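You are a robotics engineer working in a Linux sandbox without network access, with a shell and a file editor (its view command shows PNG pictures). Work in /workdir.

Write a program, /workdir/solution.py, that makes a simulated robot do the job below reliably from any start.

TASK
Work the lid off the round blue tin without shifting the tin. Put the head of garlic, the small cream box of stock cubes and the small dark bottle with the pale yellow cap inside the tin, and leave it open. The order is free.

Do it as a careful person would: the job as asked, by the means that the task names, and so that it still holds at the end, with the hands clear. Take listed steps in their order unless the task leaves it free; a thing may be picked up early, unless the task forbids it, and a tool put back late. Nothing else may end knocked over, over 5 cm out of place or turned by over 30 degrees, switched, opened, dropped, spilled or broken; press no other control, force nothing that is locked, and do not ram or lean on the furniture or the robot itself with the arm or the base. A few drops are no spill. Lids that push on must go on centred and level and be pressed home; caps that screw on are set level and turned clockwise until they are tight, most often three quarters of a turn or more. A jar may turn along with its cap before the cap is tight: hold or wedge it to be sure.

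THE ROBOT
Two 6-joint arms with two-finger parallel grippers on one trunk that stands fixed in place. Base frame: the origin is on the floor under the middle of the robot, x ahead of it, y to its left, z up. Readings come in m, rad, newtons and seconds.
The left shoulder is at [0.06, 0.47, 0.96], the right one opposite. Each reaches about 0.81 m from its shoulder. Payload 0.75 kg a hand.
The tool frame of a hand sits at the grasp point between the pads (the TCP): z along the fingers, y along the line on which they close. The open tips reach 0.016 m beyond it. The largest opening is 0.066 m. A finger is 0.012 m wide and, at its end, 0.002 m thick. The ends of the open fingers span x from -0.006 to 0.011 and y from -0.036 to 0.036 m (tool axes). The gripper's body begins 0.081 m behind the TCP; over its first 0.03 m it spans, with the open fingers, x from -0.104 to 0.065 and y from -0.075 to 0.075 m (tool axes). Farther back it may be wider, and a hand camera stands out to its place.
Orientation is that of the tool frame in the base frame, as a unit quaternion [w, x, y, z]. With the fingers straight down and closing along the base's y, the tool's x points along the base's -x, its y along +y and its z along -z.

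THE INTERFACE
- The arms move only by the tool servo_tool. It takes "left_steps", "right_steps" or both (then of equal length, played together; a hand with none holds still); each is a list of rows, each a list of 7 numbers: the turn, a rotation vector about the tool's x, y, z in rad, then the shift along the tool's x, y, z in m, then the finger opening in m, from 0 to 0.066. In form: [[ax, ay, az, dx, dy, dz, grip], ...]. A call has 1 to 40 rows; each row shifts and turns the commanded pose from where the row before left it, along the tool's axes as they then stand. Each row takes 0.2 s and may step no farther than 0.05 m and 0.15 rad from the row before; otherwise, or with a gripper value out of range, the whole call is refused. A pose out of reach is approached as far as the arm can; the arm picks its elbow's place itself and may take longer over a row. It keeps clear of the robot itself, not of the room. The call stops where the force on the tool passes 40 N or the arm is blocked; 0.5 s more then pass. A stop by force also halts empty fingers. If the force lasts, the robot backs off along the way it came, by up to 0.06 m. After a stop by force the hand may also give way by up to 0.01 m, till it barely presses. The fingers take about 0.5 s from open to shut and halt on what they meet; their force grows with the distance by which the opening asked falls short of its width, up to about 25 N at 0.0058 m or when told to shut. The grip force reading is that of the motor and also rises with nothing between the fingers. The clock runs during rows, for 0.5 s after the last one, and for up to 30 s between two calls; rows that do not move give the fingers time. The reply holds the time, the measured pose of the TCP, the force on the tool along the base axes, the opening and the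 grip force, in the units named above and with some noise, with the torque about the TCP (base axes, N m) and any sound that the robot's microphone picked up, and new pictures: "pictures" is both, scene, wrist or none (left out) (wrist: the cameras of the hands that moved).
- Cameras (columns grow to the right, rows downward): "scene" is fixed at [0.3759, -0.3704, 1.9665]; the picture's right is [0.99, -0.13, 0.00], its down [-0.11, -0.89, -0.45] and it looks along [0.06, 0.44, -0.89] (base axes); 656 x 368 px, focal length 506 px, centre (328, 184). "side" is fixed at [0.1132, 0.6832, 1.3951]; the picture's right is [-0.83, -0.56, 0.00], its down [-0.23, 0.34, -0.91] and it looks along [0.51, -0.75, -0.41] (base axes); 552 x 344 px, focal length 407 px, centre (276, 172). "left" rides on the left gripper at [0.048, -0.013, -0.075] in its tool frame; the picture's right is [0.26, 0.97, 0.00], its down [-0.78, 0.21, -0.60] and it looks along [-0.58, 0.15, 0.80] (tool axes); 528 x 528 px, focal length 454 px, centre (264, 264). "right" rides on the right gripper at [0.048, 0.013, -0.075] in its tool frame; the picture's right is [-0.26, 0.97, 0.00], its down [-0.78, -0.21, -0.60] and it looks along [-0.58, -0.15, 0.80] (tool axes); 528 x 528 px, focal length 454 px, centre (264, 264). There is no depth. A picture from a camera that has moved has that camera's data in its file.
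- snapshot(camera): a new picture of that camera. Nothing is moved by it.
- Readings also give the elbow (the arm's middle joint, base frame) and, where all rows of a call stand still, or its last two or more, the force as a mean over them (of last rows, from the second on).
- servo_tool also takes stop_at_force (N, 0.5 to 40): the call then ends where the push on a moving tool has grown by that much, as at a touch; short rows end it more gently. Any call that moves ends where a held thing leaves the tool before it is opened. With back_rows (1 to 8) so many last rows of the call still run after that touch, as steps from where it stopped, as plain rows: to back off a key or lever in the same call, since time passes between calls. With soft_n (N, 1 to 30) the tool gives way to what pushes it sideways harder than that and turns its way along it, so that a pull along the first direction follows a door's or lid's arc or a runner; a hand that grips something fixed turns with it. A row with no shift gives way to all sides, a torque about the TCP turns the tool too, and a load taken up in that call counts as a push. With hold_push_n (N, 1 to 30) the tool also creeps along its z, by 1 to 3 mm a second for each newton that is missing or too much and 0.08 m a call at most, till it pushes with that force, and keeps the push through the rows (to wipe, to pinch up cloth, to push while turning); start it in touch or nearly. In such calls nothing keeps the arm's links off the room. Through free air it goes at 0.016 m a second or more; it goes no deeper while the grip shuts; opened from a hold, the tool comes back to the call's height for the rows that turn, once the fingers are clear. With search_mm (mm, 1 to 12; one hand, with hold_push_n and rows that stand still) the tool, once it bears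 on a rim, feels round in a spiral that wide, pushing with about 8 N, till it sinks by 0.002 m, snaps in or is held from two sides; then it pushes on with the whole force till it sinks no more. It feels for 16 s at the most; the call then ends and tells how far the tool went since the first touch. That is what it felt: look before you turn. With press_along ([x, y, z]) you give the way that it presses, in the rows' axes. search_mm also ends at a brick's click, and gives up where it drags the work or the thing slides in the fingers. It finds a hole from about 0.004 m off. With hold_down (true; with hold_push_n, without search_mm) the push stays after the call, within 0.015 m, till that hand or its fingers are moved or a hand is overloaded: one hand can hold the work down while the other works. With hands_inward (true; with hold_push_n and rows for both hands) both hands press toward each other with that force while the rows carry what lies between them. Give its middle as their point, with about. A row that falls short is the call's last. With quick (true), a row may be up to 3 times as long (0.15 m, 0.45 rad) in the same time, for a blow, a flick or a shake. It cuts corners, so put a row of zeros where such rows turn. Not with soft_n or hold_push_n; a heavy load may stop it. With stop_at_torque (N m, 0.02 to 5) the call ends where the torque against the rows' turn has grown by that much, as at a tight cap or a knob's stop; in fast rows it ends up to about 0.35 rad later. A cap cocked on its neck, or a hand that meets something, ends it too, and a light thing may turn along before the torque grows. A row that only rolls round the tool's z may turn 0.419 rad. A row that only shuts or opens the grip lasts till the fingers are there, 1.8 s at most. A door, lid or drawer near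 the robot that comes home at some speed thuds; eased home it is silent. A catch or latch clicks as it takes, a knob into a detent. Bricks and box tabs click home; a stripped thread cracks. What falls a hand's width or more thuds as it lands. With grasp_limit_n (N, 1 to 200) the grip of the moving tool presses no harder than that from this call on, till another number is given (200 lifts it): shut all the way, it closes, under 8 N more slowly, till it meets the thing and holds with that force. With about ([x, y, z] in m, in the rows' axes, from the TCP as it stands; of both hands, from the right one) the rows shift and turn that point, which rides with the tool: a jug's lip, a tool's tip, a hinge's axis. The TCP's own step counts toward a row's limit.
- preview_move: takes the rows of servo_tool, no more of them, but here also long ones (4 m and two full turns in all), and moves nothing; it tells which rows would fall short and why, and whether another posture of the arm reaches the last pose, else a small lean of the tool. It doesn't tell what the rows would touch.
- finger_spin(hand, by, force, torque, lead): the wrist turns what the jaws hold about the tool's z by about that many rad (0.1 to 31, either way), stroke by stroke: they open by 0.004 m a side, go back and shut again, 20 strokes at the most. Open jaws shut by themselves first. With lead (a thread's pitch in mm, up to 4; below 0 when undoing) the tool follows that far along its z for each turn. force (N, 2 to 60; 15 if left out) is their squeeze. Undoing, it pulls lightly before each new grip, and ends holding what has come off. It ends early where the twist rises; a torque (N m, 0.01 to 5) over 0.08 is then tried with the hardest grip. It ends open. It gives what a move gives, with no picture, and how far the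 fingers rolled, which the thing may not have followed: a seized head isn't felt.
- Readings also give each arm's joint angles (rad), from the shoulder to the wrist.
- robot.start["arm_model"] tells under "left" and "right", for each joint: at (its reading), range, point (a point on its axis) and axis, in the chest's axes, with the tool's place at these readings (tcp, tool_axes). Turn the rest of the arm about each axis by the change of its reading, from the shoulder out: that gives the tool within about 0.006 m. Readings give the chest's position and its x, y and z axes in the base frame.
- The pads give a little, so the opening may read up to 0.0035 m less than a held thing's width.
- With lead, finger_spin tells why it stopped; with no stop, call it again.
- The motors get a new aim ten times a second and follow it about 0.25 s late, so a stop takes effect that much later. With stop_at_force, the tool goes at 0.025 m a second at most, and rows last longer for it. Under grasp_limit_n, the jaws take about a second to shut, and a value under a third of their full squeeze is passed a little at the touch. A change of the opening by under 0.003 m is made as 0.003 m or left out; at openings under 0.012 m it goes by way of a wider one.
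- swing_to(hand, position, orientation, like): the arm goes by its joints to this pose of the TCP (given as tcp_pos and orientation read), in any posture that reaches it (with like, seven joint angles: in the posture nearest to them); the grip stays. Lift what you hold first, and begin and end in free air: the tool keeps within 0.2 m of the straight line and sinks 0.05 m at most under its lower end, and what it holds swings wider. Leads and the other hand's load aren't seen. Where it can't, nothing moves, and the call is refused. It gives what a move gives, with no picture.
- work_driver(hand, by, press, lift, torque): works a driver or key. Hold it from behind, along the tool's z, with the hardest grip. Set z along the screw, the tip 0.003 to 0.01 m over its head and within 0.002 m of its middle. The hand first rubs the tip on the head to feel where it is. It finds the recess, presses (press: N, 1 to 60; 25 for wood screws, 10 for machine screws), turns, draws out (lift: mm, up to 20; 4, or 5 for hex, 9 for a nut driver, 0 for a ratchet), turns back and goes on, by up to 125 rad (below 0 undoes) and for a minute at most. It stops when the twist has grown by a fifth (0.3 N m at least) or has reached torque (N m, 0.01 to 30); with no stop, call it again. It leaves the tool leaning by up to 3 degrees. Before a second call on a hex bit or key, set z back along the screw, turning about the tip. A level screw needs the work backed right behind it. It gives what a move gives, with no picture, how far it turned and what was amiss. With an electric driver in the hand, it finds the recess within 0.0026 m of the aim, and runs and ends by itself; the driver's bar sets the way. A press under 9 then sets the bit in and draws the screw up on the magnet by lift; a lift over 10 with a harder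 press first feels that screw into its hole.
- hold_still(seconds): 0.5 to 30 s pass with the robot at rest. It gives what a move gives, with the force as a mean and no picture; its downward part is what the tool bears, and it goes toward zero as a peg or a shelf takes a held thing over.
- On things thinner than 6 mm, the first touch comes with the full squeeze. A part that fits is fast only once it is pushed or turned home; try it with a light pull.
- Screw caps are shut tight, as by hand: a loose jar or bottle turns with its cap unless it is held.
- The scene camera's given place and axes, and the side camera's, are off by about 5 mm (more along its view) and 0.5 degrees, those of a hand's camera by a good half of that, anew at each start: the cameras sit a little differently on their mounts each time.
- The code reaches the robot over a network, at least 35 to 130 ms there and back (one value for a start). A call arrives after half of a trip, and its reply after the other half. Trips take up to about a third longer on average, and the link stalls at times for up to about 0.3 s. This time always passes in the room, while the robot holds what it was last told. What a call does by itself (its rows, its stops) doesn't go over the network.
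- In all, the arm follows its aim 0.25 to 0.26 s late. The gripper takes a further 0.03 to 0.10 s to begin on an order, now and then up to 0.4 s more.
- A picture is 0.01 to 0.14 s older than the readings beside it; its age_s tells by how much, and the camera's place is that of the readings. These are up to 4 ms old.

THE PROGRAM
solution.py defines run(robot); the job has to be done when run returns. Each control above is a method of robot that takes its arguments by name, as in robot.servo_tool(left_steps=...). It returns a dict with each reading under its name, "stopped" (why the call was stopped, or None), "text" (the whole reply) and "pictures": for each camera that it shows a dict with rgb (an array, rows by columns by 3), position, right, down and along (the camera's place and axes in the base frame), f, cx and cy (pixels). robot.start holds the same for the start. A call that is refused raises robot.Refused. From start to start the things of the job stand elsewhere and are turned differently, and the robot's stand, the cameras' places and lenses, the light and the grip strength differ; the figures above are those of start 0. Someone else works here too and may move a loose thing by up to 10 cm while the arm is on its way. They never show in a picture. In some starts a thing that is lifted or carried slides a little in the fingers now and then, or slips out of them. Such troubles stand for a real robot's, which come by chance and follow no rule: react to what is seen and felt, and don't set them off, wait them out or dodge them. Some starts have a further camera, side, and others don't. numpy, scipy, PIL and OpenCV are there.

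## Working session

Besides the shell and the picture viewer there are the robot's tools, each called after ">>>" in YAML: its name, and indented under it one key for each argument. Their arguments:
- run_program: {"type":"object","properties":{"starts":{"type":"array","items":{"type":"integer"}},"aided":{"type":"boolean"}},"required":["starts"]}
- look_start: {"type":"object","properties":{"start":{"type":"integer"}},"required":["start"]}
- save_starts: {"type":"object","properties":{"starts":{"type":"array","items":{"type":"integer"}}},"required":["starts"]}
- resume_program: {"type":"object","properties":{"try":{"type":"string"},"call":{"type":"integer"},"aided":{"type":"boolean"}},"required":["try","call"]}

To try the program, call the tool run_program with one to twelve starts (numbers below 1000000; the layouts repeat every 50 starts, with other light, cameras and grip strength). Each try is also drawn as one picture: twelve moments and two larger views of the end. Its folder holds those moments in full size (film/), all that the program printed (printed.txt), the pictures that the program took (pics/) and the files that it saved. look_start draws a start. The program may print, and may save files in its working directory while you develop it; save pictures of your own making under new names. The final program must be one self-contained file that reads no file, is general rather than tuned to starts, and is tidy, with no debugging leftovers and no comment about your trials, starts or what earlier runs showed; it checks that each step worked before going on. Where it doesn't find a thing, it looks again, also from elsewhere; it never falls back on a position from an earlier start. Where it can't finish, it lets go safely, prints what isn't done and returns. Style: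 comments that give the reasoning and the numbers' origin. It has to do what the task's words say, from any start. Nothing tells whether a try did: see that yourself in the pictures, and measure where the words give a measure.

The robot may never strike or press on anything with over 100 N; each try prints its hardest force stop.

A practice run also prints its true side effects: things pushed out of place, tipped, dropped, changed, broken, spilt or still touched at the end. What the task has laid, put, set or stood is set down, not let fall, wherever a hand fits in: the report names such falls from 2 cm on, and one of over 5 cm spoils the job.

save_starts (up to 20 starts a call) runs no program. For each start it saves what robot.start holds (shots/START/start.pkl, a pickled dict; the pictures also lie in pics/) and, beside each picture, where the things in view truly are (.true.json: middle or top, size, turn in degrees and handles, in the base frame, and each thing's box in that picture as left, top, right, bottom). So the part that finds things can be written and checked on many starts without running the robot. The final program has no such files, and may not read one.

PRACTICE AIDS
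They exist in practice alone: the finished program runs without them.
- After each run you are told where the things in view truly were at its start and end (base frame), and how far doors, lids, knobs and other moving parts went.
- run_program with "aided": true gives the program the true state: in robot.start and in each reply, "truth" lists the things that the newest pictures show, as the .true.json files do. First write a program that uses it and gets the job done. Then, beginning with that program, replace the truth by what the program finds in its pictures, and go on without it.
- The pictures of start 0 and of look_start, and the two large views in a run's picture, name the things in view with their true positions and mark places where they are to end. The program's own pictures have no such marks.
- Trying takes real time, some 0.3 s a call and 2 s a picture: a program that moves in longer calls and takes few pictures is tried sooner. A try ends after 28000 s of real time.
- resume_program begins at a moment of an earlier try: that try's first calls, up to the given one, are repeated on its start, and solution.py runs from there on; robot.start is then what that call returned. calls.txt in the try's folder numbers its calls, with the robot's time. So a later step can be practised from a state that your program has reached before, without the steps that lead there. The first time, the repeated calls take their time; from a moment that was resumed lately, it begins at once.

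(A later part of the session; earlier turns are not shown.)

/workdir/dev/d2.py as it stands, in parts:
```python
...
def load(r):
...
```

```bash
cd /workdir; cat src/d_plan.py; cat src/e_job.py
```

```text
# ------------------------------------------------------------------------------- the planning

def along(corners, spacing):
    """Points along a line through the corners."""
    corners = np.asarray(corners, float)
    return np.vstack([np.linspace(a, b, int(np.linalg.norm(b - a) / spacing) + 2)[:-1]
                      for a, b in zip(corners, corners[1:])] + [corners[-1:]])


def hand_points(opening):
    """Points on those edges of the hand that can come near something, in tool axes."""
    finger = np.vstack([along([[0.009, 0.003, 0.016], [0.019, 0.019, -0.035], [0.028, 0.019, -0.06]], 0.009),
                        along([[-0.003, 0.003, 0.016], [-0.019, 0.019, -0.035], [-0.03, 0.019, -0.06]], 0.012),
                        along([[0.009, 0.0, 0.016], [0.028, 0.0, -0.058]], 0.009)]) + [0, opening / 2, 0]
    half = np.vstack([finger,
                      along([[0.03, 0.0, -0.075], [0.03, 0.075, -0.075], [-0.03, 0.075, -0.075]], 0.015),
                      along([[0.04, 0.025, -0.073], [0.065, 0.025, -0.078], [0.065, 0.008, -0.078]], 0.012),
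                      along([[0.065, 0.02, -0.095], [0.065, 0.02, -0.14], [0.04, 0.02, -0.22]], 0.025),
                      along([[-0.05, 0.03, -0.085], [-0.11, 0.03, -0.095], [-0.11, 0.03, -0.14]], 0.02)])
    return np.vstack([half, half * [1, -1, 1]])


class Solid:
    """Something that stands on the counter: a rounded rectangle up to a height. A hollow one
    is a wall 24 mm thick, so that a hand which cuts through it has points well inside it."""

    def __init__(self, centre, radius, top, half=(0.0, 0.0), heading=0.0, hollow=False):
        self.centre, self.radius, self.top = np.asarray(centre)[:2], radius, top
        self.half, self.axes, self.hollow = np.asarray(half), about(2, heading)[:2, :2], hollow

    def distance(self, points):
        out = np.maximum(np.abs((points[..., :2] - self.centre) @ self.axes) - self.half, 0)
        side = np.hypot(out[..., 0], out[..., 1]) - self.radius
        if self.hollow:
            side = np.abs(side + 0.012) - 0.012
        above = points[..., 2] - self.top
        return np.hypot(np.maximum(side, 0), np.maximum(above, 0)) + np.minimum(np.maximum(side, above), 0)


def carried(points, pos, axes):
    """Where points given in tool axes lie, for each of an array of poses."""
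    return pos[..., None, :] + points @ np.swapaxes(axes, -1, -2)


def room(points, solids):
    """The least distance to any solid, for each entry along the first axis."""
    points = points.reshape(len(points), -1, 3)
    return np.min([solid.distance(points).min(axis=1) for solid in solids], axis=0)


def tightness(gap):
    """What a gap costs. Poses are good to about 3 mm, so the cost rises steeply below 1 cm."""
    return np.exp(np.minimum((0.008 - gap) / 0.004, 12)) + 0.5 * np.exp(-np.maximum(gap, 0) / 0.02)


class Plan:
    """A way for one arm: poses from the highest to the one where the fingers shut or open."""

    def __init__(self, arm, pos, axes, cost, gap):
        self.arm, self.poses, self.cost, self.gap = arm, list(zip(pos, axes)), cost, gap


def cheapest(arm, pos, axes, cost, gap):
    k = np.argmin(cost)
    return Plan(arm, pos[k], axes[k], cost[k], gap[k])


def plan_pick(arm, thing, tilt, tin, solids):
    """The best way down to the thing with the given tilt of the hand, or None."""
    solids = solids + [Solid(tin, TIN_RADIUS, RIM)]
    pos, axes, cost = thing.grasps(arm, tilt)
    fine = arm.reaches(pos, axes) & arm.reaches(pos + 0.012 * UP, axes)
    if not fine.any():
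        return None
    pos, axes, cost = pos[fine, None], axes[fine, None], cost[fine]
    # The way in starts 7.5 cm back, where the camera has the whole thing in view; the way up
    # with the thing goes as straight as the reach allows.
    back = axes @ [0.012, 0.0, -0.075]
    down = arm.pull_in(pos + back * np.array([[1.0], [0.4], [0.0]]) + UP * np.array([[0.0], [0.008], [0.0]]), axes)
    up = arm.pull_in(pos + UP * np.array([[0.0], [0.03], [0.06], [0.09], [0.12]]), axes)
    over = arm.pull_in(down[0][:, :1] + 0.05 * UP, down[1][:, :1])
    hand = np.concatenate([carried(hand_points(thing.opening), *over), carried(hand_points(thing.opening), *down), carried(hand_points(thing.width), *up)], 1)
    load = thing.pos + thing.hull @ thing.axes.T + (up[0] - pos)[:, 1:, None]
    gap = np.minimum(room(hand, solids), hand[..., 2].min(axis=(1, 2)) - COUNTER + 0.004)
    # Jars and the cooker stand at the back and are not known one by one. So no part of the
    # hand should go farther back than the thing itself, nor come in from the side.
    behind = np.maximum((hand[..., 0] - thing.pos[0]).max(axis=(1, 2)) - 0.03, 0)
    cost = (cost + tightness(gap) + tightness(room(load, solids) + 0.005) + thing.crowding * behind
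            + 1e3 * ~arm.reaches(*down).all(axis=1))
    return cheapest(arm, *down, cost, gap)


def plan_put(arm, thing, held, tin, solids):
    """The best way down into the tin. held is the thing's pose in tool axes, and the
    hand's axes that would leave it as it stood."""
    solids = solids + [Solid(tin, TIN_RADIUS + 0.022, RIM, hollow=True)]
    offset, twist, upright = held
    body = offset + thing.hull @ twist.T
    radius, angle, aside, tip, short = grid(np.arange(0.0, 0.06, 0.011), thing.slot + np.radians(np.arange(-120, 121, 15)),
                                            np.arange(-0.4, 0.41, 0.2), thing.tips, thing.shorts)
    spot = tin[:2] + radius[:, None] * np.c_[np.cos(angle), np.sin(angle)]
    heading = arm.heading(np.c_[spot, 0 * radius]) + aside
    facing = np.arctan2(upright[0, 1] * -1, upright[1, 1])
    axes = about(2, heading) @ about(1, -tip) @ about(2, -facing) @ upright
    lowest = (body @ axes[:, 2].T).min(axis=0)
    pos = np.c_[spot - (axes @ offset)[:, :2], TIN_FLOOR - lowest + short]
    cost = (thing.tip_cost * np.abs(tip) + 0.5 * aside ** 2 + 150 * short
            + thing.slot_cost * apart(spot, tin + 0.05 * level(thing.slot)))
    fine = arm.reaches(pos, axes) & arm.reaches(pos + 0.015 * UP, axes)
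    if not fine.any():
        return None
    # Only the likeliest places are worth the full check of the way down.
    keep, first = np.flatnonzero(fine), cost[fine]
    for points, count in ((body, 2500), (hand_points(thing.release), 60)):
        first = first + tightness(room(carried(points, pos[keep], axes[keep]), solids))
        order = np.argsort(first)[:count]
        keep, first = keep[order], first[order]
    rises = np.array([[RIM - TIN_FLOOR + 0.025], [0.085], [0.06], [0.04], [0.02], [0.0]])
    way = arm.lean(pos[keep, None] + UP * rises, axes[keep, None])
    gaps = room(carried(hand_points(thing.release), *way), solids), room(carried(body, *way), solids)
    cost = cost[keep] + tightness(gaps[0]) + tightness(gaps[1]) + 1e3 * ~arm.reaches(*way).all(axis=1)
    plan = cheapest(arm, *way, cost, np.minimum(*gaps))
    plan.short = short[keep[np.argmin(cost)]]
    return plan


# ----------------------------------------------------------------------------------- the job

TRAVEL = 1.09


def viewpoint(arm, point, distance, tilt=0.0, aside=0.0):
    """A pose from which the hand's camera sees the point in the free part of its picture,
    with the least tilt from the given one on that is in reach."""
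    side = np.sign(SHOULDER[arm.side][1])
    sight = np.array([0.048, -0.013 * side, -0.075]) + distance * np.array([-0.41, 0.105 * side, 0.906])
    axes = tool_axes(arm.heading(point) + aside, np.arange(tilt, 1.2, 0.03))
    pos = point - axes @ sight
    k = np.argmax(arm.reaches(pos, axes))
    return arm.pull_in(pos[k], axes[k])


def parking(arm):
    pos = np.array([0.27, np.sign(SHOULDER[arm.side][1]) * 0.52, 1.17])
    return pos, tool_axes(arm.heading(pos), 0.15)


def travel(arm, pose, height=TRAVEL, step=0.04):
    """Go to the pose; unless it is close by, go up first and cross at a safe height."""
    here = arm.pose()
    ends = [here, pose] if apart(here[0], pose[0]) > 0.02 else []
    way = [arm.pull_in(at_height(pos, height), axes) for pos, axes in ends if pos[2] < height - 0.005]
    return arm.follow(way + [pose], step)


def set_down(arm, pos, axes, beyond=True):
    """Lower the load in 5 mm steps to where it should touch. Forces drown in the joints'
    friction, but the arm is soft: at the touch the hand simply stays behind its command."""
    for above in (0.014, 0.009, 0.004, -0.001, -0.005)[:4 + beyond]:
        arm.follow([(pos + above * UP, axes)], 0.005)
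        if arm.pose()[0][2] - (pos[2] + above) > 0.005:
            break
    return arm.pose()[0][2] - pos[2]


class Job:
    def __init__(self, robot):
        self.robot = robot
        self.left, self.right = self.arms = Arm(robot, "left"), Arm(robot, "right")
        self.things = [Box(), Garlic(), Bottle()]
        self.tin = self.lid = None

    def solids(self, but=None):
        found = [thing.solid() for thing in self.things if thing is not but and thing.pos is not None]
        if self.lid is not None:
            found.append(Solid(self.lid, LID_RADIUS, self.lid[2] + 0.02))
        return found

    def park(self, arm):
        travel(arm, parking(arm))

    def calibrate(self, arm):
        views = []
        for distance, tilt, aside in ((0.26, 0.3, 0.45), (0.26, 0.3, -0.45), (0.27, 0.0, 0.0)):
            travel(arm, viewpoint(arm, self.tin, distance, tilt, aside))
            views.append(arm.look())
        arm.eye_error = find_eye_error(views)
        for view in views:
            arm.place(view)
            view.hide_fingers(arm.width)
        if not calibrate(arm, views, self.tin):
            raise GiveUp("no calibration")

    def open_tin(self):
        arm = self.left
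        knob = at_height(self.tin, KNOB)
        axes = tool_axes(arm.heading(knob), np.arange(0.2, 1.2, 0.02))
        axes = axes[np.argmax(arm.reaches(knob - axes @ [0.002, 0, 0.007] + 0.035 * UP, axes))]
        pos = knob - axes @ [0.002, 0, 0.007]
        above = pos - 0.03 * axes[:, 2] + 0.01 * UP, axes
        travel(arm, above)
        arm.settle(above)
        arm.look()
        arm.follow([(pos, axes)], 0.01)
        arm.settle((pos, axes), 0.001)
        arm.grip(0.0, grasp_limit_n=200)
        pos = arm.pose()[0]
        arm.follow([(pos + 0.03 * UP, axes)], 0.003)
        top = arm.pull_in(pos + 0.075 * UP, axes)
        arm.follow([top], 0.02)
        self.robot.snapshot(camera="scene")
        if 'biscuit tin' in TRUTH: print('tin', mm(np.array(TRUTH['biscuit tin']['centre']) - self.tin + [0, 0, 0.043]), arm.width, end=' ')
        spot = self.tin + [0.04, 0.50, COUNTER - (LID_TOP - LID_SKIRT)]
        axes = about(2, arm.heading(spot) - arm.heading(knob)) @ axes
        pos = at_height(spot, pos[2] + spot[2] - LID_TOP) - (axes @ [0.002, 0, 0.007]) * [1, 1, 0]
        arm.follow([(at_height(pos, top[0][2]), axes), (pos + 0.02 * UP, axes)])
        arm.settle((pos + 0.02 * UP, axes))
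        print('lid down', mm(set_down(arm, pos, axes)), arm.width)
        arm.grip(0.05)
        arm.follow([(pos + 0.06 * UP, axes)], 0.02)
        arm.grip(OPEN)
        self.lid = spot

    def choose(self, thing, arms):
        best, solids = None, self.solids(thing)
        for arm in arms:
            for tilt in thing.tilts:
                pick = plan_pick(arm, thing, tilt, self.tin, solids)
                if pick is None or (best is not None and pick.cost > best.cost):
                    continue
                put = plan_put(arm, thing, thing.held(*pick.poses[-1]), self.tin, solids)
                if put is not None:
                    pick.cost += put.cost
                    if best is None or pick.cost < best.cost:
                        best = pick
        return best

    def see(self, thing, view):
        o = LOG[-1]['T'].get(thing.name)
        if o is None: return False
        thing.pos, thing.axes = np.array(o['centre'], float), about(2, np.radians(o['yaw']))
        if o['tilt'] > 20 and thing.name != Garlic.name: raise GiveUp('tilted ' + str(o))
        return True

    def bring(self, thing):
        for attempt in range(4):
            self.see(thing, self.robot.snapshot(camera="scene"))
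            if apart(thing.pos, self.tin) < 0.09: return
            arm = min(self.arms, key=lambda a: apart(thing.pos, SHOULDER[a.side]) - 0.05 * (a is self.left))
            for other in self.arms:
                if other is not arm and apart(other.pose()[0], parking(other)[0]) > 0.05:
                    self.park(other)
            arm.opening = OPEN
            travel(arm, viewpoint(arm, thing.pos, 0.27))
            was = thing.pos
            if not self.see(thing, arm.look()): continue
            if apart(was, thing.pos) > 0.005: print('MOVED before far look', thing.name, mm(thing.pos - was))
            pick = self.choose(thing, [arm])
            travel(arm, pick.poses[0])
            arm.settle(pick.poses[0])
            was = thing.pos
            if not self.see(thing, arm.look()) or apart(was, thing.pos) > 0.005:
                print('MOVED before near look', thing.name, mm(thing.pos - was)); continue
            arm.opening = thing.opening
            arm.follow(pick.poses[1:], 0.015)
            arm.settle(pick.poses[-1])
            arm.grip(0.0, grasp_limit_n=thing.squeeze)
            pos, axes = arm.pose()
            held = thing.held(pos, axes); w0 = arm.width
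            arm.follow([arm.pull_in(pos + h * UP, axes) for h in (0.012, 0.03, 0.06, 0.09, 0.12)], 0.02)
            arm.look()
            put = plan_put(arm, thing, held, self.tin, self.solids(thing))
            ok = arm.width > thing.width - 0.008 and arm.follow([put.poses[0]])
            if not ok or arm.width < thing.width - 0.008:
                print('LOST', thing.name, w0, arm.width, CLOCK); arm.look(); arm.grip(OPEN); self.park(arm); continue
            arm.settle(put.poses[0])
            arm.look()
            o = TRUTH[thing.name]; P, A = arm.pose(); slid = (np.array(o['centre']) - P) @ A - held[0]
            pos, axes = put.poses[-1]
            for pose in put.poses[1:-1]:
                arm.follow([pose], 0.012)
                if arm.pose()[0][2] - pose[0][2] > 0.009: print('BLOCKED', mm(arm.pose()[0] - pose[0]), mm(pose[0] - pos)); break
            else: arm.settle(put.poses[-2])
            down = set_down(arm, pos, axes, put.short == 0)
            arm.look(); z = TRUTH[thing.name]['centre'][2]
            w1 = arm.width
            arm.grip(thing.release)
            arm.follow(put.poses[-2::-1], 0.015)
            arm.opening = OPEN
            travel(arm, viewpoint(arm, at_height(self.tin, 0.96), 0.30))
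            self.see(thing, arm.look()); o = TRUTH[thing.name]
            dbg('PUT', thing.name[:6], 'w', w0, w1, 'gaps', mm([pick.gap, put.gap, put.short]), 'slid', mm(slid), 'down', mm(down), 'fell', mm(z - o['centre'][2]), 'tilt', o['tilt'], 'off', mm(thing.pos - pos - axes @ held[0]))
            return

    def do(self):
        for arm in self.arms:
            arm.swing(*parking(arm))
        self.robot.snapshot(camera="scene")
        self.tin = at_height((TRUTH.get('biscuit tin') or TRUTH['lid'])['centre'], LID_TOP)
        for thing in self.things:
            self.see(thing, None)
        self.calibrate(self.right)
        travel(self.right, viewpoint(self.right, at_height(self.tin + [-0.06, -0.2, 0], COUNTER), 0.42)); self.right.look()
        self.park(self.right)
        for d in ([0.04, 0.48, 0], [0.06, 0.2, 0]):
            travel(self.left, viewpoint(self.left, at_height(self.tin + d, COUNTER), 0.42)); self.left.look()
        self.calibrate(self.left)
        self.open_tin()
        for thing in self.things:
            self.bring(thing)
        for arm in self.arms:
            self.park(arm)
        self.robot.snapshot(camera="scene")


def run(robot):
    try:
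        Job(robot).do()
    except GiveUp as why:
        print("Not done:", why)
```

```bash
cd /workdir; for f in hooks.py d2.py ds.py t14.py t19.py t21.py mkset.py ml.py; do echo "=== $f"; cat dev/$f; done; cat dev/layouts.json | head -c 900; ls runs
```

```text
=== hooks.py


# ======== development hooks (not part of the final program) ========
import pickle as _pk, time as _tm
np.set_printoptions(precision=4, suppress=True, linewidth=220)
LOG = []; TRUTH = {}; _F = open('dbg.txt', 'w'); CLOCK = [0]
def dbg(*a): print(f'[{CLOCK[0]:.0f}]', *a, file=_F, flush=True)
def mm(x): return np.round(np.asarray(x) * 1000, 1)
def _truth(r):
    t = r.get('truth')
    if t is None: return {}
    if isinstance(t, dict): t = t['things']
    t = {o['name']: o for o in t}; TRUTH.update(t); return t
class Spy:
    def __init__(s, robot):
        s._r = robot; s.start = robot.start; s.Refused = robot.Refused; _truth(robot.start); s.reply = robot.start
    def __getattr__(s, n):
        f = getattr(s._r, n)
        def g(**k):
            r = f(**k); t = _truth(r)
            if 'clock' in r: CLOCK[0] = r['clock']; s.reply = r
            if r.get('stopped'): print('STOP', CLOCK[0], n, r['stopped']); dbg('STOP', n, r['stopped'])
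            if 'heard' in r.get('text', ''): dbg('HEARD', [l for l in r['text'].split('\n') if 'heard' in l])
            if n == 'snapshot':
                import inspect
                LOG.append(dict(cam=k['camera'], pic=r['pictures'][k['camera']], T=t, clock=CLOCK[0], tag='>'.join(f.function for f in inspect.stack()[1:5][::-1]),
                                last={a: b for a, b in s.reply.items() if a not in ('pictures', 'truth', 'text', 'arm_model')}))
            return r
        return g
_look = Arm.look
def look(self):
    v = _look(self); LOG[-1].update(offset=self.offset.copy(), shift=self.shift.copy(), eye_error=self.eye_error.copy(), joints=self.joints.copy(), width=self.width); return v
Arm.look = look
_follow = Arm.follow
def follow(self, poses, *a, **k):
    ok = _follow(self, poses, *a, **k); p, R = self.pose()
    dbg('  go', self.side[0], mm(poses[-1][0]), 'tilt', round(float(np.degrees(np.arccos(-R[2, 2])))), 'err', mm(p - poses[-1][0]), np.round(np.degrees(turn_between(poses[-1][1], R)), 1), 'trim', mm(self.trim[:3]), 'w', self.width)
    return ok
Arm.follow = follow
_run = run
def run(robot):
    try: _run(Spy(robot))
    finally: _pk.dump(LOG, open('log.pkl', 'wb'))
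=== d2.py
import pickle,sys,glob,os,time
exec(''.join(open(f'/workdir/src/{n}.py').read() for n in os.environ.get('PARTS','a_head b_arm c_vision d_plan c_things').split()))
from mont import mont
np.set_printoptions(precision=4,suppress=True,linewidth=200)
def mm(x): return np.round(np.asarray(x)*1000,1)
class Stub:
    start={s+k:v for s in SHOULDER for k,v in (('_joint angles',[0,0,0,1,0,1,0]),('_width',.066))}
    def snapshot(s,camera): return {'pictures':{camera:s.pic}}
OLD=['006_start0','006_start1','006_start2']+[f'007_start{s}' for s in (5,8,11,14,17,18)]
def hand_view(arm,e):
    arm.robot.pic=e['pic']; arm.take(e['last']); return arm.look()
def load(r):
    L=pickle.load(open(f'runs/{r}/log.pkl','rb')); arms={s:Arm(Stub(),s) for s in SHOULDER}
    if 'truth' in L[0]:
        cf=f'runs/{r}/cal.pkl'
        for e in L: e['T']={o['name']:o for o in e['truth']}
        if not os.path.exists(cf):
            C={}
            for s,a in arms.items():
                E=[e for e in L if e['cam']==s and e['tag']=='tin far']; vs=[hand_view(a,e) for e in E]
                a.eye_error=find_eye_error(vs)
                for v in vs: a.place(v); v.hide_fingers(OPEN)
                calibrate(a,vs,at_height(E[0]['T']['biscuit tin']['centre'],LID_TOP)); C[s]=a.offset,a.shift,a.eye_error
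            pickle.dump(C,open(cf,'wb'))
        C=pickle.load(open(cf,'rb'))
        for e in L:
            if e['cam'] in arms: e['offset'],e['shift'],e['eye_error']=C[e['cam']]
    for e in L:
        e['run']=r
        if e['cam'] in arms:
            a=arms[e['cam']]; a.offset,a.shift,a.eye_error=e['offset'],e['shift'],e['eye_error']; e['v']=hand_view(a,e)
        else: e['v']=View(e['pic'])
    return L
def draw(view,im,outline,pos,rot,col=(0,255,0),k=1,o=(0,0),r=10):
    P,n=outline(view,pos,rot)
    for u in (view.project(pos+P@rot.T)-o+0.5)*k-0.5:
        if np.abs(u).max()<3000: cv2.circle(im,(int(u[0]*16),int(u[1]*16)),r,col,-1,cv2.LINE_AA,4)
def crop(v,p,size,out=240):
    """crop around a 3D point; size in metres"""
    c=v.project(p); d=(p-v.eye)@v.axes[2]; k=out/(size*v.f/d); o=c-out/k/2
    M=np.array([[k,0,(-o[0]+0.5)*k-0.5],[0,k,(-o[1]+0.5)*k-0.5]])
    f=lambda img:cv2.warpAffine(img,M,(out,out),flags=cv2.INTER_LINEAR)
    return f(v.rgb[:,:,::-1].copy()),k,o,f
def tpose(o): return np.array(o['centre'],float),about(2,np.radians(o['yaw']))
=== ds.py
from d2 import *
import json
N={'garlic':'head of garlic','box':'box of stock cubes','bottle':'bottle of vanilla essence'}
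def shots():
    for s in sorted(map(int,os.listdir('shots'))):
        d=pickle.load(open(f'shots/{s}/start.pkl','rb'))
        T={o['name']:o for o in json.load(open(f'shots/{s}/pics/000_scene.true.json'))['things']}
        yield dict(run=f's{s}',i=0,cam='scene',v=View(d['pictures']['scene']),T=T,tag='shot')
def runs(pat=('006_*','007_*','01[12]_*')):
    for p in pat:
        for d in sorted(glob.glob('runs/'+p)):
            r=d[5:]
            if not os.path.exists(d+'/log.pkl') or r=='007_start7': continue
            for i,e in enumerate(load(r)):
                e['i']=i; e['run']=r.replace('_start','.'); yield e
def visible(e,k,margin=0.03):
    o=e['T'].get(N[k])
    if o is None: return None
    v=e['v']; p=np.array(o['centre'],float)
    if (p-v.eye)@v.axes[2]<0.05: return None
    P=p+margin*np.array([[1,0,0],[-1,0,0],[0,1,0],[0,-1,0],[0,0,.8]])
    if v.sample(v.free,v.project(P)).min()<0.9: return None
    return o
=== t14.py
import json,time,sys
exec(''.join(open(f'/workdir/src/{n}.py').read() for n in 'a_head b_arm c_vision d_plan c_things'.split()))
class R: start={s+k:v for s in SHOULDER for k,v in (('_joint angles',[0,0,0,1,0,1,0]),('_width',.066))}
arms=[Arm(R,s) for s in SHOULDER]
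LAY=json.load(open('dev/layouts.json'))
LAY['x']=dict(tin=[.49,-.12],box=[.58,.15,50],gar=[.5,-.27,0],bot=[.65,0.0,0])
LAY['y']=dict(tin=[.54,.08],box=[.6,.25,70],gar=[.55,-.07,0],bot=[.7,0.22,0])
for s,l in LAY.items():
    tin=np.r_[l['tin'],RIM]; T=[]
    for c,k,z in ((Box,'box',.935),(Garlic,'gar',.933),(Bottle,'bot',.965)):
        t=c(); t.pos=np.r_[l[k][:2],z]; t.axes=about(2,np.radians(l[k][2])); T.append(t)
    o=f'{s:>2}'; t0=time.time()
    for t in T:
        solids=[u.solid() for u in T if u is not t]
        best=None
        for a in arms:
            for tilt in t.tilts:
                p=plan_pick(a,t,tilt,tin,solids)
                if p is None or (best and p.cost>best[0]): continue
                h=t.held(*p.poses[-1]); q=plan_put(a,t,h,tin,solids)
                if q and (best is None or p.cost+q.cost<best[0]): best=(p.cost+q.cost,p,q,tilt,h)
        if not best: o+=' | NONE'; continue
        c,p,q,tilt,h=best; P,A=q.poses[-1]; t.pos=P+A@h[0]; t.axes=A@h[1]; d=t.pos-tin
        tl=lambda A:np.degrees(np.arccos(-A[2,2]))
        o+=f' | {p.arm.side[0]} {p.cost:4.1f}+{q.cost:4.1f} t{tl(p.poses[-1][1]):2.0f}>{tl(q.poses[0][1]):2.0f}>{tl(A):2.0f} g{p.gap*1000:3.0f},{q.gap*1000:3.0f} s{q.short*1000:2.0f} r{np.hypot(*d[:2])*1000:2.0f}@{np.degrees(np.arctan2(d[1],d[0])):4.0f}'
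    print(o,f'{time.time()-t0:.1f}s')
=== t19.py
from ds import *
exec(open('dev/det.py').read())
ks=sys.argv[1].split(',')
E=list(shots())
for k in ks:
    R=[];t0=time.time()
    for e in E:
        o=e['T'].get(N[k])
        if o is None: continue
        tin=np.array((e['T'].get('biscuit tin') or e['T']['lid'])['centre']); c=np.array(o['centre'])
        F=search(e['v'],k,tin,0.45)
        t=[f for f in F if apart(f[1],c)<0.03]; f=[f for f in F if apart(f[1],c)>0.05]
        R.append((t[0][0] if t else 0,f[0][0],e['run'],t[0][3] if t else None,f[0][3],f[0][1]-tin))
    print(k,len(R),'true pct',np.percentile([r[0] for r in R],[0,5,25,50]).round(2),'false pct',np.percentile([r[1] for r in R],[50,75,95,100]).round(2),f'{(time.time()-t0)/len(R):.2f}s')
    for r in sorted(R,key=lambda r:r[0]-r[1])[:7]: print('  ',r[2],round(r[0],2),r[3] if r[3] is None else r[3].round(2),'false',round(r[1],2),r[4].round(2),r[5][:2].round(2))
=== t21.py
from ds import *
exec(open('dev/det.py').read())
ks=sys.argv[1].split(',')
R={}
for s in pickle.load(open('dev/set.pkl','rb')):
    k=s['k']
    if k not in ks: continue
    v=View(s['pic']); v.free=s['free'].astype(np.float32); o=s['o']; c=np.array(o['centre'])
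    F=search(v,k,c,0.08,0.914 if s['g']=='tin' else COUNTER,3)
    t=[f for f in F if apart(f[1],c)<0.02]; f=[f for f in F if apart(f[1],c)>0.03] or [(0,c,0,np.zeros(4))]
    dh=np.degrees((t[0][2]-np.radians(o['yaw'])+np.pi/2)%np.pi-np.pi/2) if t and k=='box' else 0
    im,kk,oo,_=crop(v,c,0.16,200)
    for p,col in ((f[0][1],(0,0,255)),(t[0][1] if t else f[0][1],(0,255,0))):
        u=(v.project(p)-oo)*kk; cv2.circle(im,(int(u[0]),int(u[1])),3,col,-1)
    d=(c-v.eye)*[1,1,0]; d/=np.linalg.norm(d); err=(t[0][1]-c)*1000 if t else np.full(3,np.nan)
    R.setdefault((k,s['g']),[]).append((t[0][0] if t else 0,f[0][0],s['name'],t[0][3] if t else None,f[0][3],err@d,abs(np.cross(d,err)[2]),abs(dh),im,s['inc']))
ims=[];lab=[]
for g,Q in sorted(R.items()):
    P=lambda i,p,n=2:np.nanpercentile([r[i] for r in Q],p).round(n)
    print(*g,len(Q),'true',P(0,[0,5,25,50]),'false',P(1,[50,95,100]),'depth',P(5,[0,10,50,90,100],1),'side',P(6,[50,90,100],1),'yaw',P(7,[100],1))
    for r in sorted(Q,key=lambda r:r[0]-r[1])[:3]+sorted(Q,key=lambda r:-abs(np.nan_to_num(r[5])))[:1]:
        if r[0]-r[1]<0.25 or r[0]<0.6 or abs(r[5])>7:
            print('    ',r[2],round(r[0],2),r[3] if r[3] is None else r[3].round(2),'false',round(r[1],2),r[4].round(2),'depth',round(r[5],1),'inc',round(r[9])); ims.append(r[8]); lab.append(r[2])
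if ims: cv2.imwrite('dev/m.png',mont(ims,9,lab))
=== mkset.py
from ds import *
S=[]
for e in runs(sys.argv[1:] or ('006_*','007_*','01[12]_*')):
    if e['cam'] not in SHOULDER or e['last'][e['cam']+'_width']<.06 or not np.any(e['offset']): continue
    if not e['run'].startswith('00') and e['i']<10 and e['i']!=4: continue
    for k in N:
        o=visible(e,k)
        if o is None or (o['tilt']>20 and k!='garlic'): continue
        v=e['v']; c=np.array(o['centre']); d=np.linalg.norm(c-v.eye); inc=np.degrees(np.arccos((v.eye-c)[2]/d))
        if d>0.5 or (inc>58 and d>0.22): continue
        tin=o['foot_top_z'][0]>0.9125 or (k=='garlic' and c[2]>0.9345)
        if tin and (d<0.25 or inc>45 or apart(v.hand[0],c)>0.2): continue
        t=(e['T'].get('biscuit tin') or e['T'].get('lid'))
        if not tin and t:
            line=np.linspace(c,v.eye,200); 
            if ((apart(line,t['centre'])<0.125)&(line[:,2]<1.0)).any(): continue
        S.append(dict(k=k,g='tin' if tin else 'near' if d<0.22 else 'far' if d<0.33 else 'high',name=f"{e['run']}:{e['i']}",o=o,inc=inc,
                      pic=dict(rgb=v.rgb,position=v.eye,right=v.axes[0],down=v.axes[1],along=v.axes[2],f=v.f,cx=v.centre[0]+.5,cy=v.centre[1]+.5),free=v.free.astype(np.uint8)))
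pickle.dump(S,open('dev/set.pkl','wb')); print(len(S))
=== ml.py
import sys,pickle,cv2,glob
from mont import mont
# usage: ml.py cols scale filter run...   (filter: comma list of tag parts or #index)
cols=int(sys.argv[1]); sc=float(sys.argv[2]); flt=sys.argv[3].split(',')
ims=[];lab=[]
for r in sys.argv[4:]:
  for d in sorted(glob.glob(f'runs/{r}')):
    L=pickle.load(open(f'{d}/log.pkl','rb'))
    for i,e in enumerate(L):
        if any((f in e['tag']+' '+e['cam']) or f==f'#{i}' or f==f'#{i-len(L)}' for f in flt):
            ims.append(cv2.resize(e['pic']['rgb'][:,:,::-1],None,fx=sc,fy=sc,interpolation=cv2.INTER_AREA)); lab.append(f"{d.split('start')[1]}:{i} {e['cam'][0]}")
cv2.imwrite('dev/m.png',mont(ims,cols,lab))
print(len(ims))
{"0": {"tin": [0.49, 0.03], "box": [0.407, 0.257, -114.0], "gar": [0.371, -0.126, 113.0], "bot": [0.748, 0.17, 18.0]}, "1": {"tin": [0.44, 0.08], "box": [0.425, 0.311, 15.0], "gar": [0.357, -0.103, 124.0], "bot": [0.662, 0.217, -179.0]}, "2": {"tin": [0.44, -0.12], "box": [0.349, 0.181, -135.0], "gar": [0.32, -0.269, 56.0], "bot": [0.672, 0.048, -104.0]}, "3": {"tin": [0.49, -0.07], "box": [0.587, 0.183, 137.0], "gar": [0.371, -0.268, -132.0], "bot": [0.659, 0.102, 124.0]}, "4": {"tin": [0.44, 0.08], "box": [0.436, 0.269, 126.0], "gar": [0.379, -0.168, 16.0], "bot": [0.613, 0.181, -39.0]}, "5": {"tin": [0.44, -0.07], "box": [0.439, 0.135, -151.0], "gar": [0.342, -0.326, 54.0], "bot": [0.601, 0.017, -36.0]}, "6": {"tin": [0.44, -0.07], "box": [0.368, 0.167, 32.0], "gar": [0.394, -0.297, 177.0], "bot": [0.618, 0.073, 58.0]}, "7": {"tin": [0.44, 0.08], "box": [0.405, 0.231, 71.0], "gar": [0002_start1
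003_start1
004_start0
005_start3
006_start0
006_start1
006_start2
007_start11
007_start14
007_start17
007_start18
007_start5
007_start7
007_start8
008_start1
008_start17
008_start8
009_start0
009_start2
009_start3
009_start4
010_start0
010_start10
010_start5
011_start0
011_start10
011_start4
012_start1
012_start11
012_start12
012_start14
012_start17
012_start2
012_start3
012_start6
012_start7
012_start9
015_start0
```

View /workdir/start0/pics/000_scene.png

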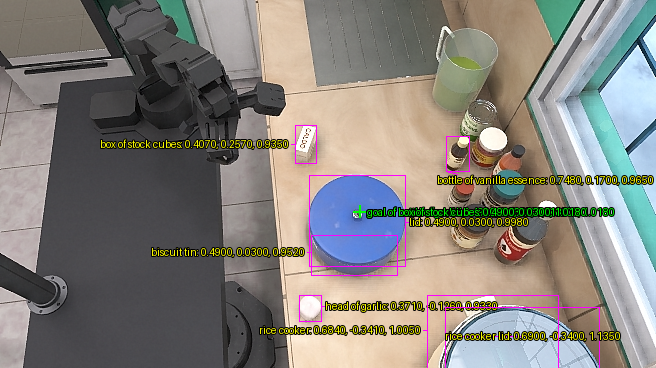

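```bash
cd /workdir; python -c "
import json,numpy as np
L=json.load(open('dev/layouts.json'))
for s,l in L.items():
    t=np.array(l['tin']); d=lambda p,y:round(float(np.hypot(p[0]-.06,p[1]-y)),3)
    print(s,t,'L',d(t,.47),'R',d(t,-.47),'box',(l['box'][:2]-t).round(2),d(l['box'],.47),'gar',(l['gar'][:2]-t).round(2),d(l['gar'],-.47),'cook',round(float(np.linalg.norm(l['gar'][:2]-t-[.194,-.371])),2),'bot',(l['bot'][:2]-t).round(2),d(l['bot'],.47))
"; sed -n 1,12p dev/old/a_head.py | tail -5; grep -n KNOB dev/old/a_head.py; python -c "
import json
for o in json.load(open('/workdir/shots/0/pics/000_scene.true.json'))['things']: print(o)"
```

```text
0 [0.49 0.03] L 0.615 R 0.659 box [-0.08  0.23] 0.407 gar [-0.12 -0.16] 0.464 cook 0.38 bot [0.26 0.14] 0.751
1 [0.44 0.08] L 0.545 R 0.669 box [-0.02  0.23] 0.398 gar [-0.08 -0.18] 0.472 cook 0.33 bot [0.22 0.14] 0.653
2 [ 0.44 -0.12] L 0.702 R 0.517 box [-0.09  0.3 ] 0.409 gar [-0.12 -0.15] 0.329 cook 0.38 bot [0.23 0.17] 0.743
3 [ 0.49 -0.07] L 0.69 R 0.587 box [0.1  0.25] 0.6 gar [-0.12 -0.2 ] 0.371 cook 0.36 bot [0.17 0.17] 0.703
4 [0.44 0.08] L 0.545 R 0.669 box [-0.    0.19] 0.426 gar [-0.06 -0.25] 0.439 cook 0.28 bot [0.17 0.1 ] 0.624
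5 [ 0.44 -0.07] L 0.66 R 0.552 box [-0.   0.2] 0.506 gar [-0.1  -0.26] 0.317 cook 0.31 bot [0.16 0.09] 0.706
6 [ 0.44 -0.07] L 0.66 R 0.552 box [-0.07  0.24] 0.432 gar [-0.05 -0.23] 0.376 cook 0.28 bot [0.18 0.14] 0.685
7 [0.44 0.08] L 0.545 R 0.669 box [-0.03  0.15] 0.42 gar [-0.08 -0.3 ] 0.391 cook 0.29 bot [0.19 0.18] 0.603
8 [ 0.54 -0.02] L 0.686 R 0.658 box [0.04 0.2 ] 0.599 gar [-0.02 -0.19] 0.526 cook 0.28 bot [0.18 0.2 ] 0.723
9 [ 0.44 -0.07] L 0.66 R 0.552 box [-0.01  0.32] 0.432 gar [-0.13 -0.19] 0.329 cook 0.37 bot [0.21 0.18] 0.686
10 [ 0.49 -0.07] L 0.69 R 0.587 box [0.01 0.33] 0.484 gar [-0.13 -0.17] 0.381 cook 0.38 bot [0.18 0.12] 0.74
11 [ 0.44 -0.02] L 0.62 R 0.589 box [-0.01  0.13] 0.518 gar [-0.12 -0.2 ] 0.36 cook 0.36 bot [0.14 0.06] 0.672
12 [ 0.49 -0.02] L 0.652 R 0.622 box [0.02 0.29] 0.494 gar [-0.08 -0.25] 0.399 cook 0.3 bot [0.15 0.19] 0.65
13 [0.44 0.08] L 0.545 R 0.669 box [0.04 0.15] 0.485 gar [-0.01 -0.17] 0.529 cook 0.29 bot [0.15 0.12] 0.596
14 [ 0.44 -0.02] L 0.62 R 0.589 box [0.06 0.22] 0.517 gar [-0.06 -0.2 ] 0.407 cook 0.3 bot [0.23 0.12] 0.71
15 [0.44 0.08] L 0.545 R 0.669 box [-0.11  0.15] 0.357 gar [-0.04 -0.25] 0.451 cook 0.27 bot [0.12 0.17] 0.55
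16 [0.44 0.03] L 0.581 R 0.628 box [0.08 0.25] 0.493 gar [-0.07 -0.23] 0.413 cook 0.3 bot [0.18 0.1 ] 0.655
17 [ 0.44 -0.02] L 0.62 R 0.589 box [0.09 0.24] 0.535 gar [ 0.03 -0.15] 0.508 cook 0.28 bot [0.17 0.04] 0.709
18 [ 0.49 -0.02] L 0.652 R 0.622 box [-0.13  0.24] 0.388 gar [-0.08 -0.23] 0.416 cook 0.31 bot [0.15 0.07] 0.714
19 [0.44 0.03] L 0.581 R 0.628 box [-0.12  0.21] 0.349 gar [-0.03 -0.14] 0.499 cook 0.32 bot [0.2  0.18] 0.64
# Sizes in metres, measured on the counter and on the things themselves.
COUNTER = 0.91
TIN_RADIUS, RIM, TIN_FLOOR = 0.098, 0.995, 0.914
LID_RADIUS, LID_TOP, LID_SKIRT = 0.1003, 0.995, 0.014
KNOB, KNOB_WIDTH = 1.010, 0.020
12:KNOB, KNOB_WIDTH = 1.010, 0.020
{'name': 'biscuit tin', 'centre': [0.49, 0.03, 0.952], 'size': [0.196, 0.196, 0.085], 'yaw': -90.0, 'tilt': 0, 'foot_top_z': [0.91, 0.995], 'box': [311, 235, 397, 275]}
{'name': 'bottle of vanilla essence', 'centre': [0.748, 0.17, 0.965], 'size': [0.038, 0.038, 0.11], 'yaw': 18.0, 'tilt': 0, 'foot_top_z': [0.91, 1.02], 'box': [446, 136, 469, 171]}
{'name': 'head of garlic', 'centre': [0.371, -0.126, 0.933], 'size': [0.048, 0.046, 0.046], 'yaw': 113.0, 'tilt': 0, 'foot_top_z': [0.91, 0.956], 'box': [299, 295, 321, 321]}
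{'name': 'box of stock cubes', 'centre': [0.407, 0.257, 0.935], 'size': [0.07, 0.03, 0.05], 'yaw': -114.0, 'tilt': 0, 'foot_top_z': [0.91, 0.96], 'box': [295, 125, 316, 163]}
{'name': 'lid', 'centre': [0.49, 0.03, 0.998], 'size': [0.202, 0.202, 0.034], 'yaw': -90.0, 'tilt': 0, 'foot_top_z': [0.981, 1.015], 'handles': [[0.49, 0.03, 1.01]], 'box': [309, 175, 405, 266]}
{'name': 'rice cooker lever', 'centre': [0.533, -0.362, 0.974], 'moves': 'slides', 'axis': [0.0, 0.0, -1.0], 'now': -0.0, 'shut_open': [0.0, 0.016]}
{'name': 'rice cooker lid', 'centre': [0.69, -0.34, 1.135], 'size': [0.25, 0.25, 0.058], 'yaw': -90.0, 'tilt': 0, 'foot_top_z': [1.106, 1.164], 'handles': [[0.69, -0.34, 1.158]], 'box': [445, 307, 599, 368]}
{'name': 'rice cooker pot', 'centre': [0.69, -0.34, 1.033], 'size': [0.252, 0.252, 0.161], 'yaw': -90.0, 'tilt': 0, 'foot_top_z': [0.952, 1.113]}
{'name': 'rice cooker', 'centre': [0.684, -0.341, 1.005], 'size': [0.316, 0.28, 0.19], 'yaw': -82.0, 'tilt': 0, 'foot_top_z': [0.91, 1.1], 'box': [427, 295, 558, 368]}
```

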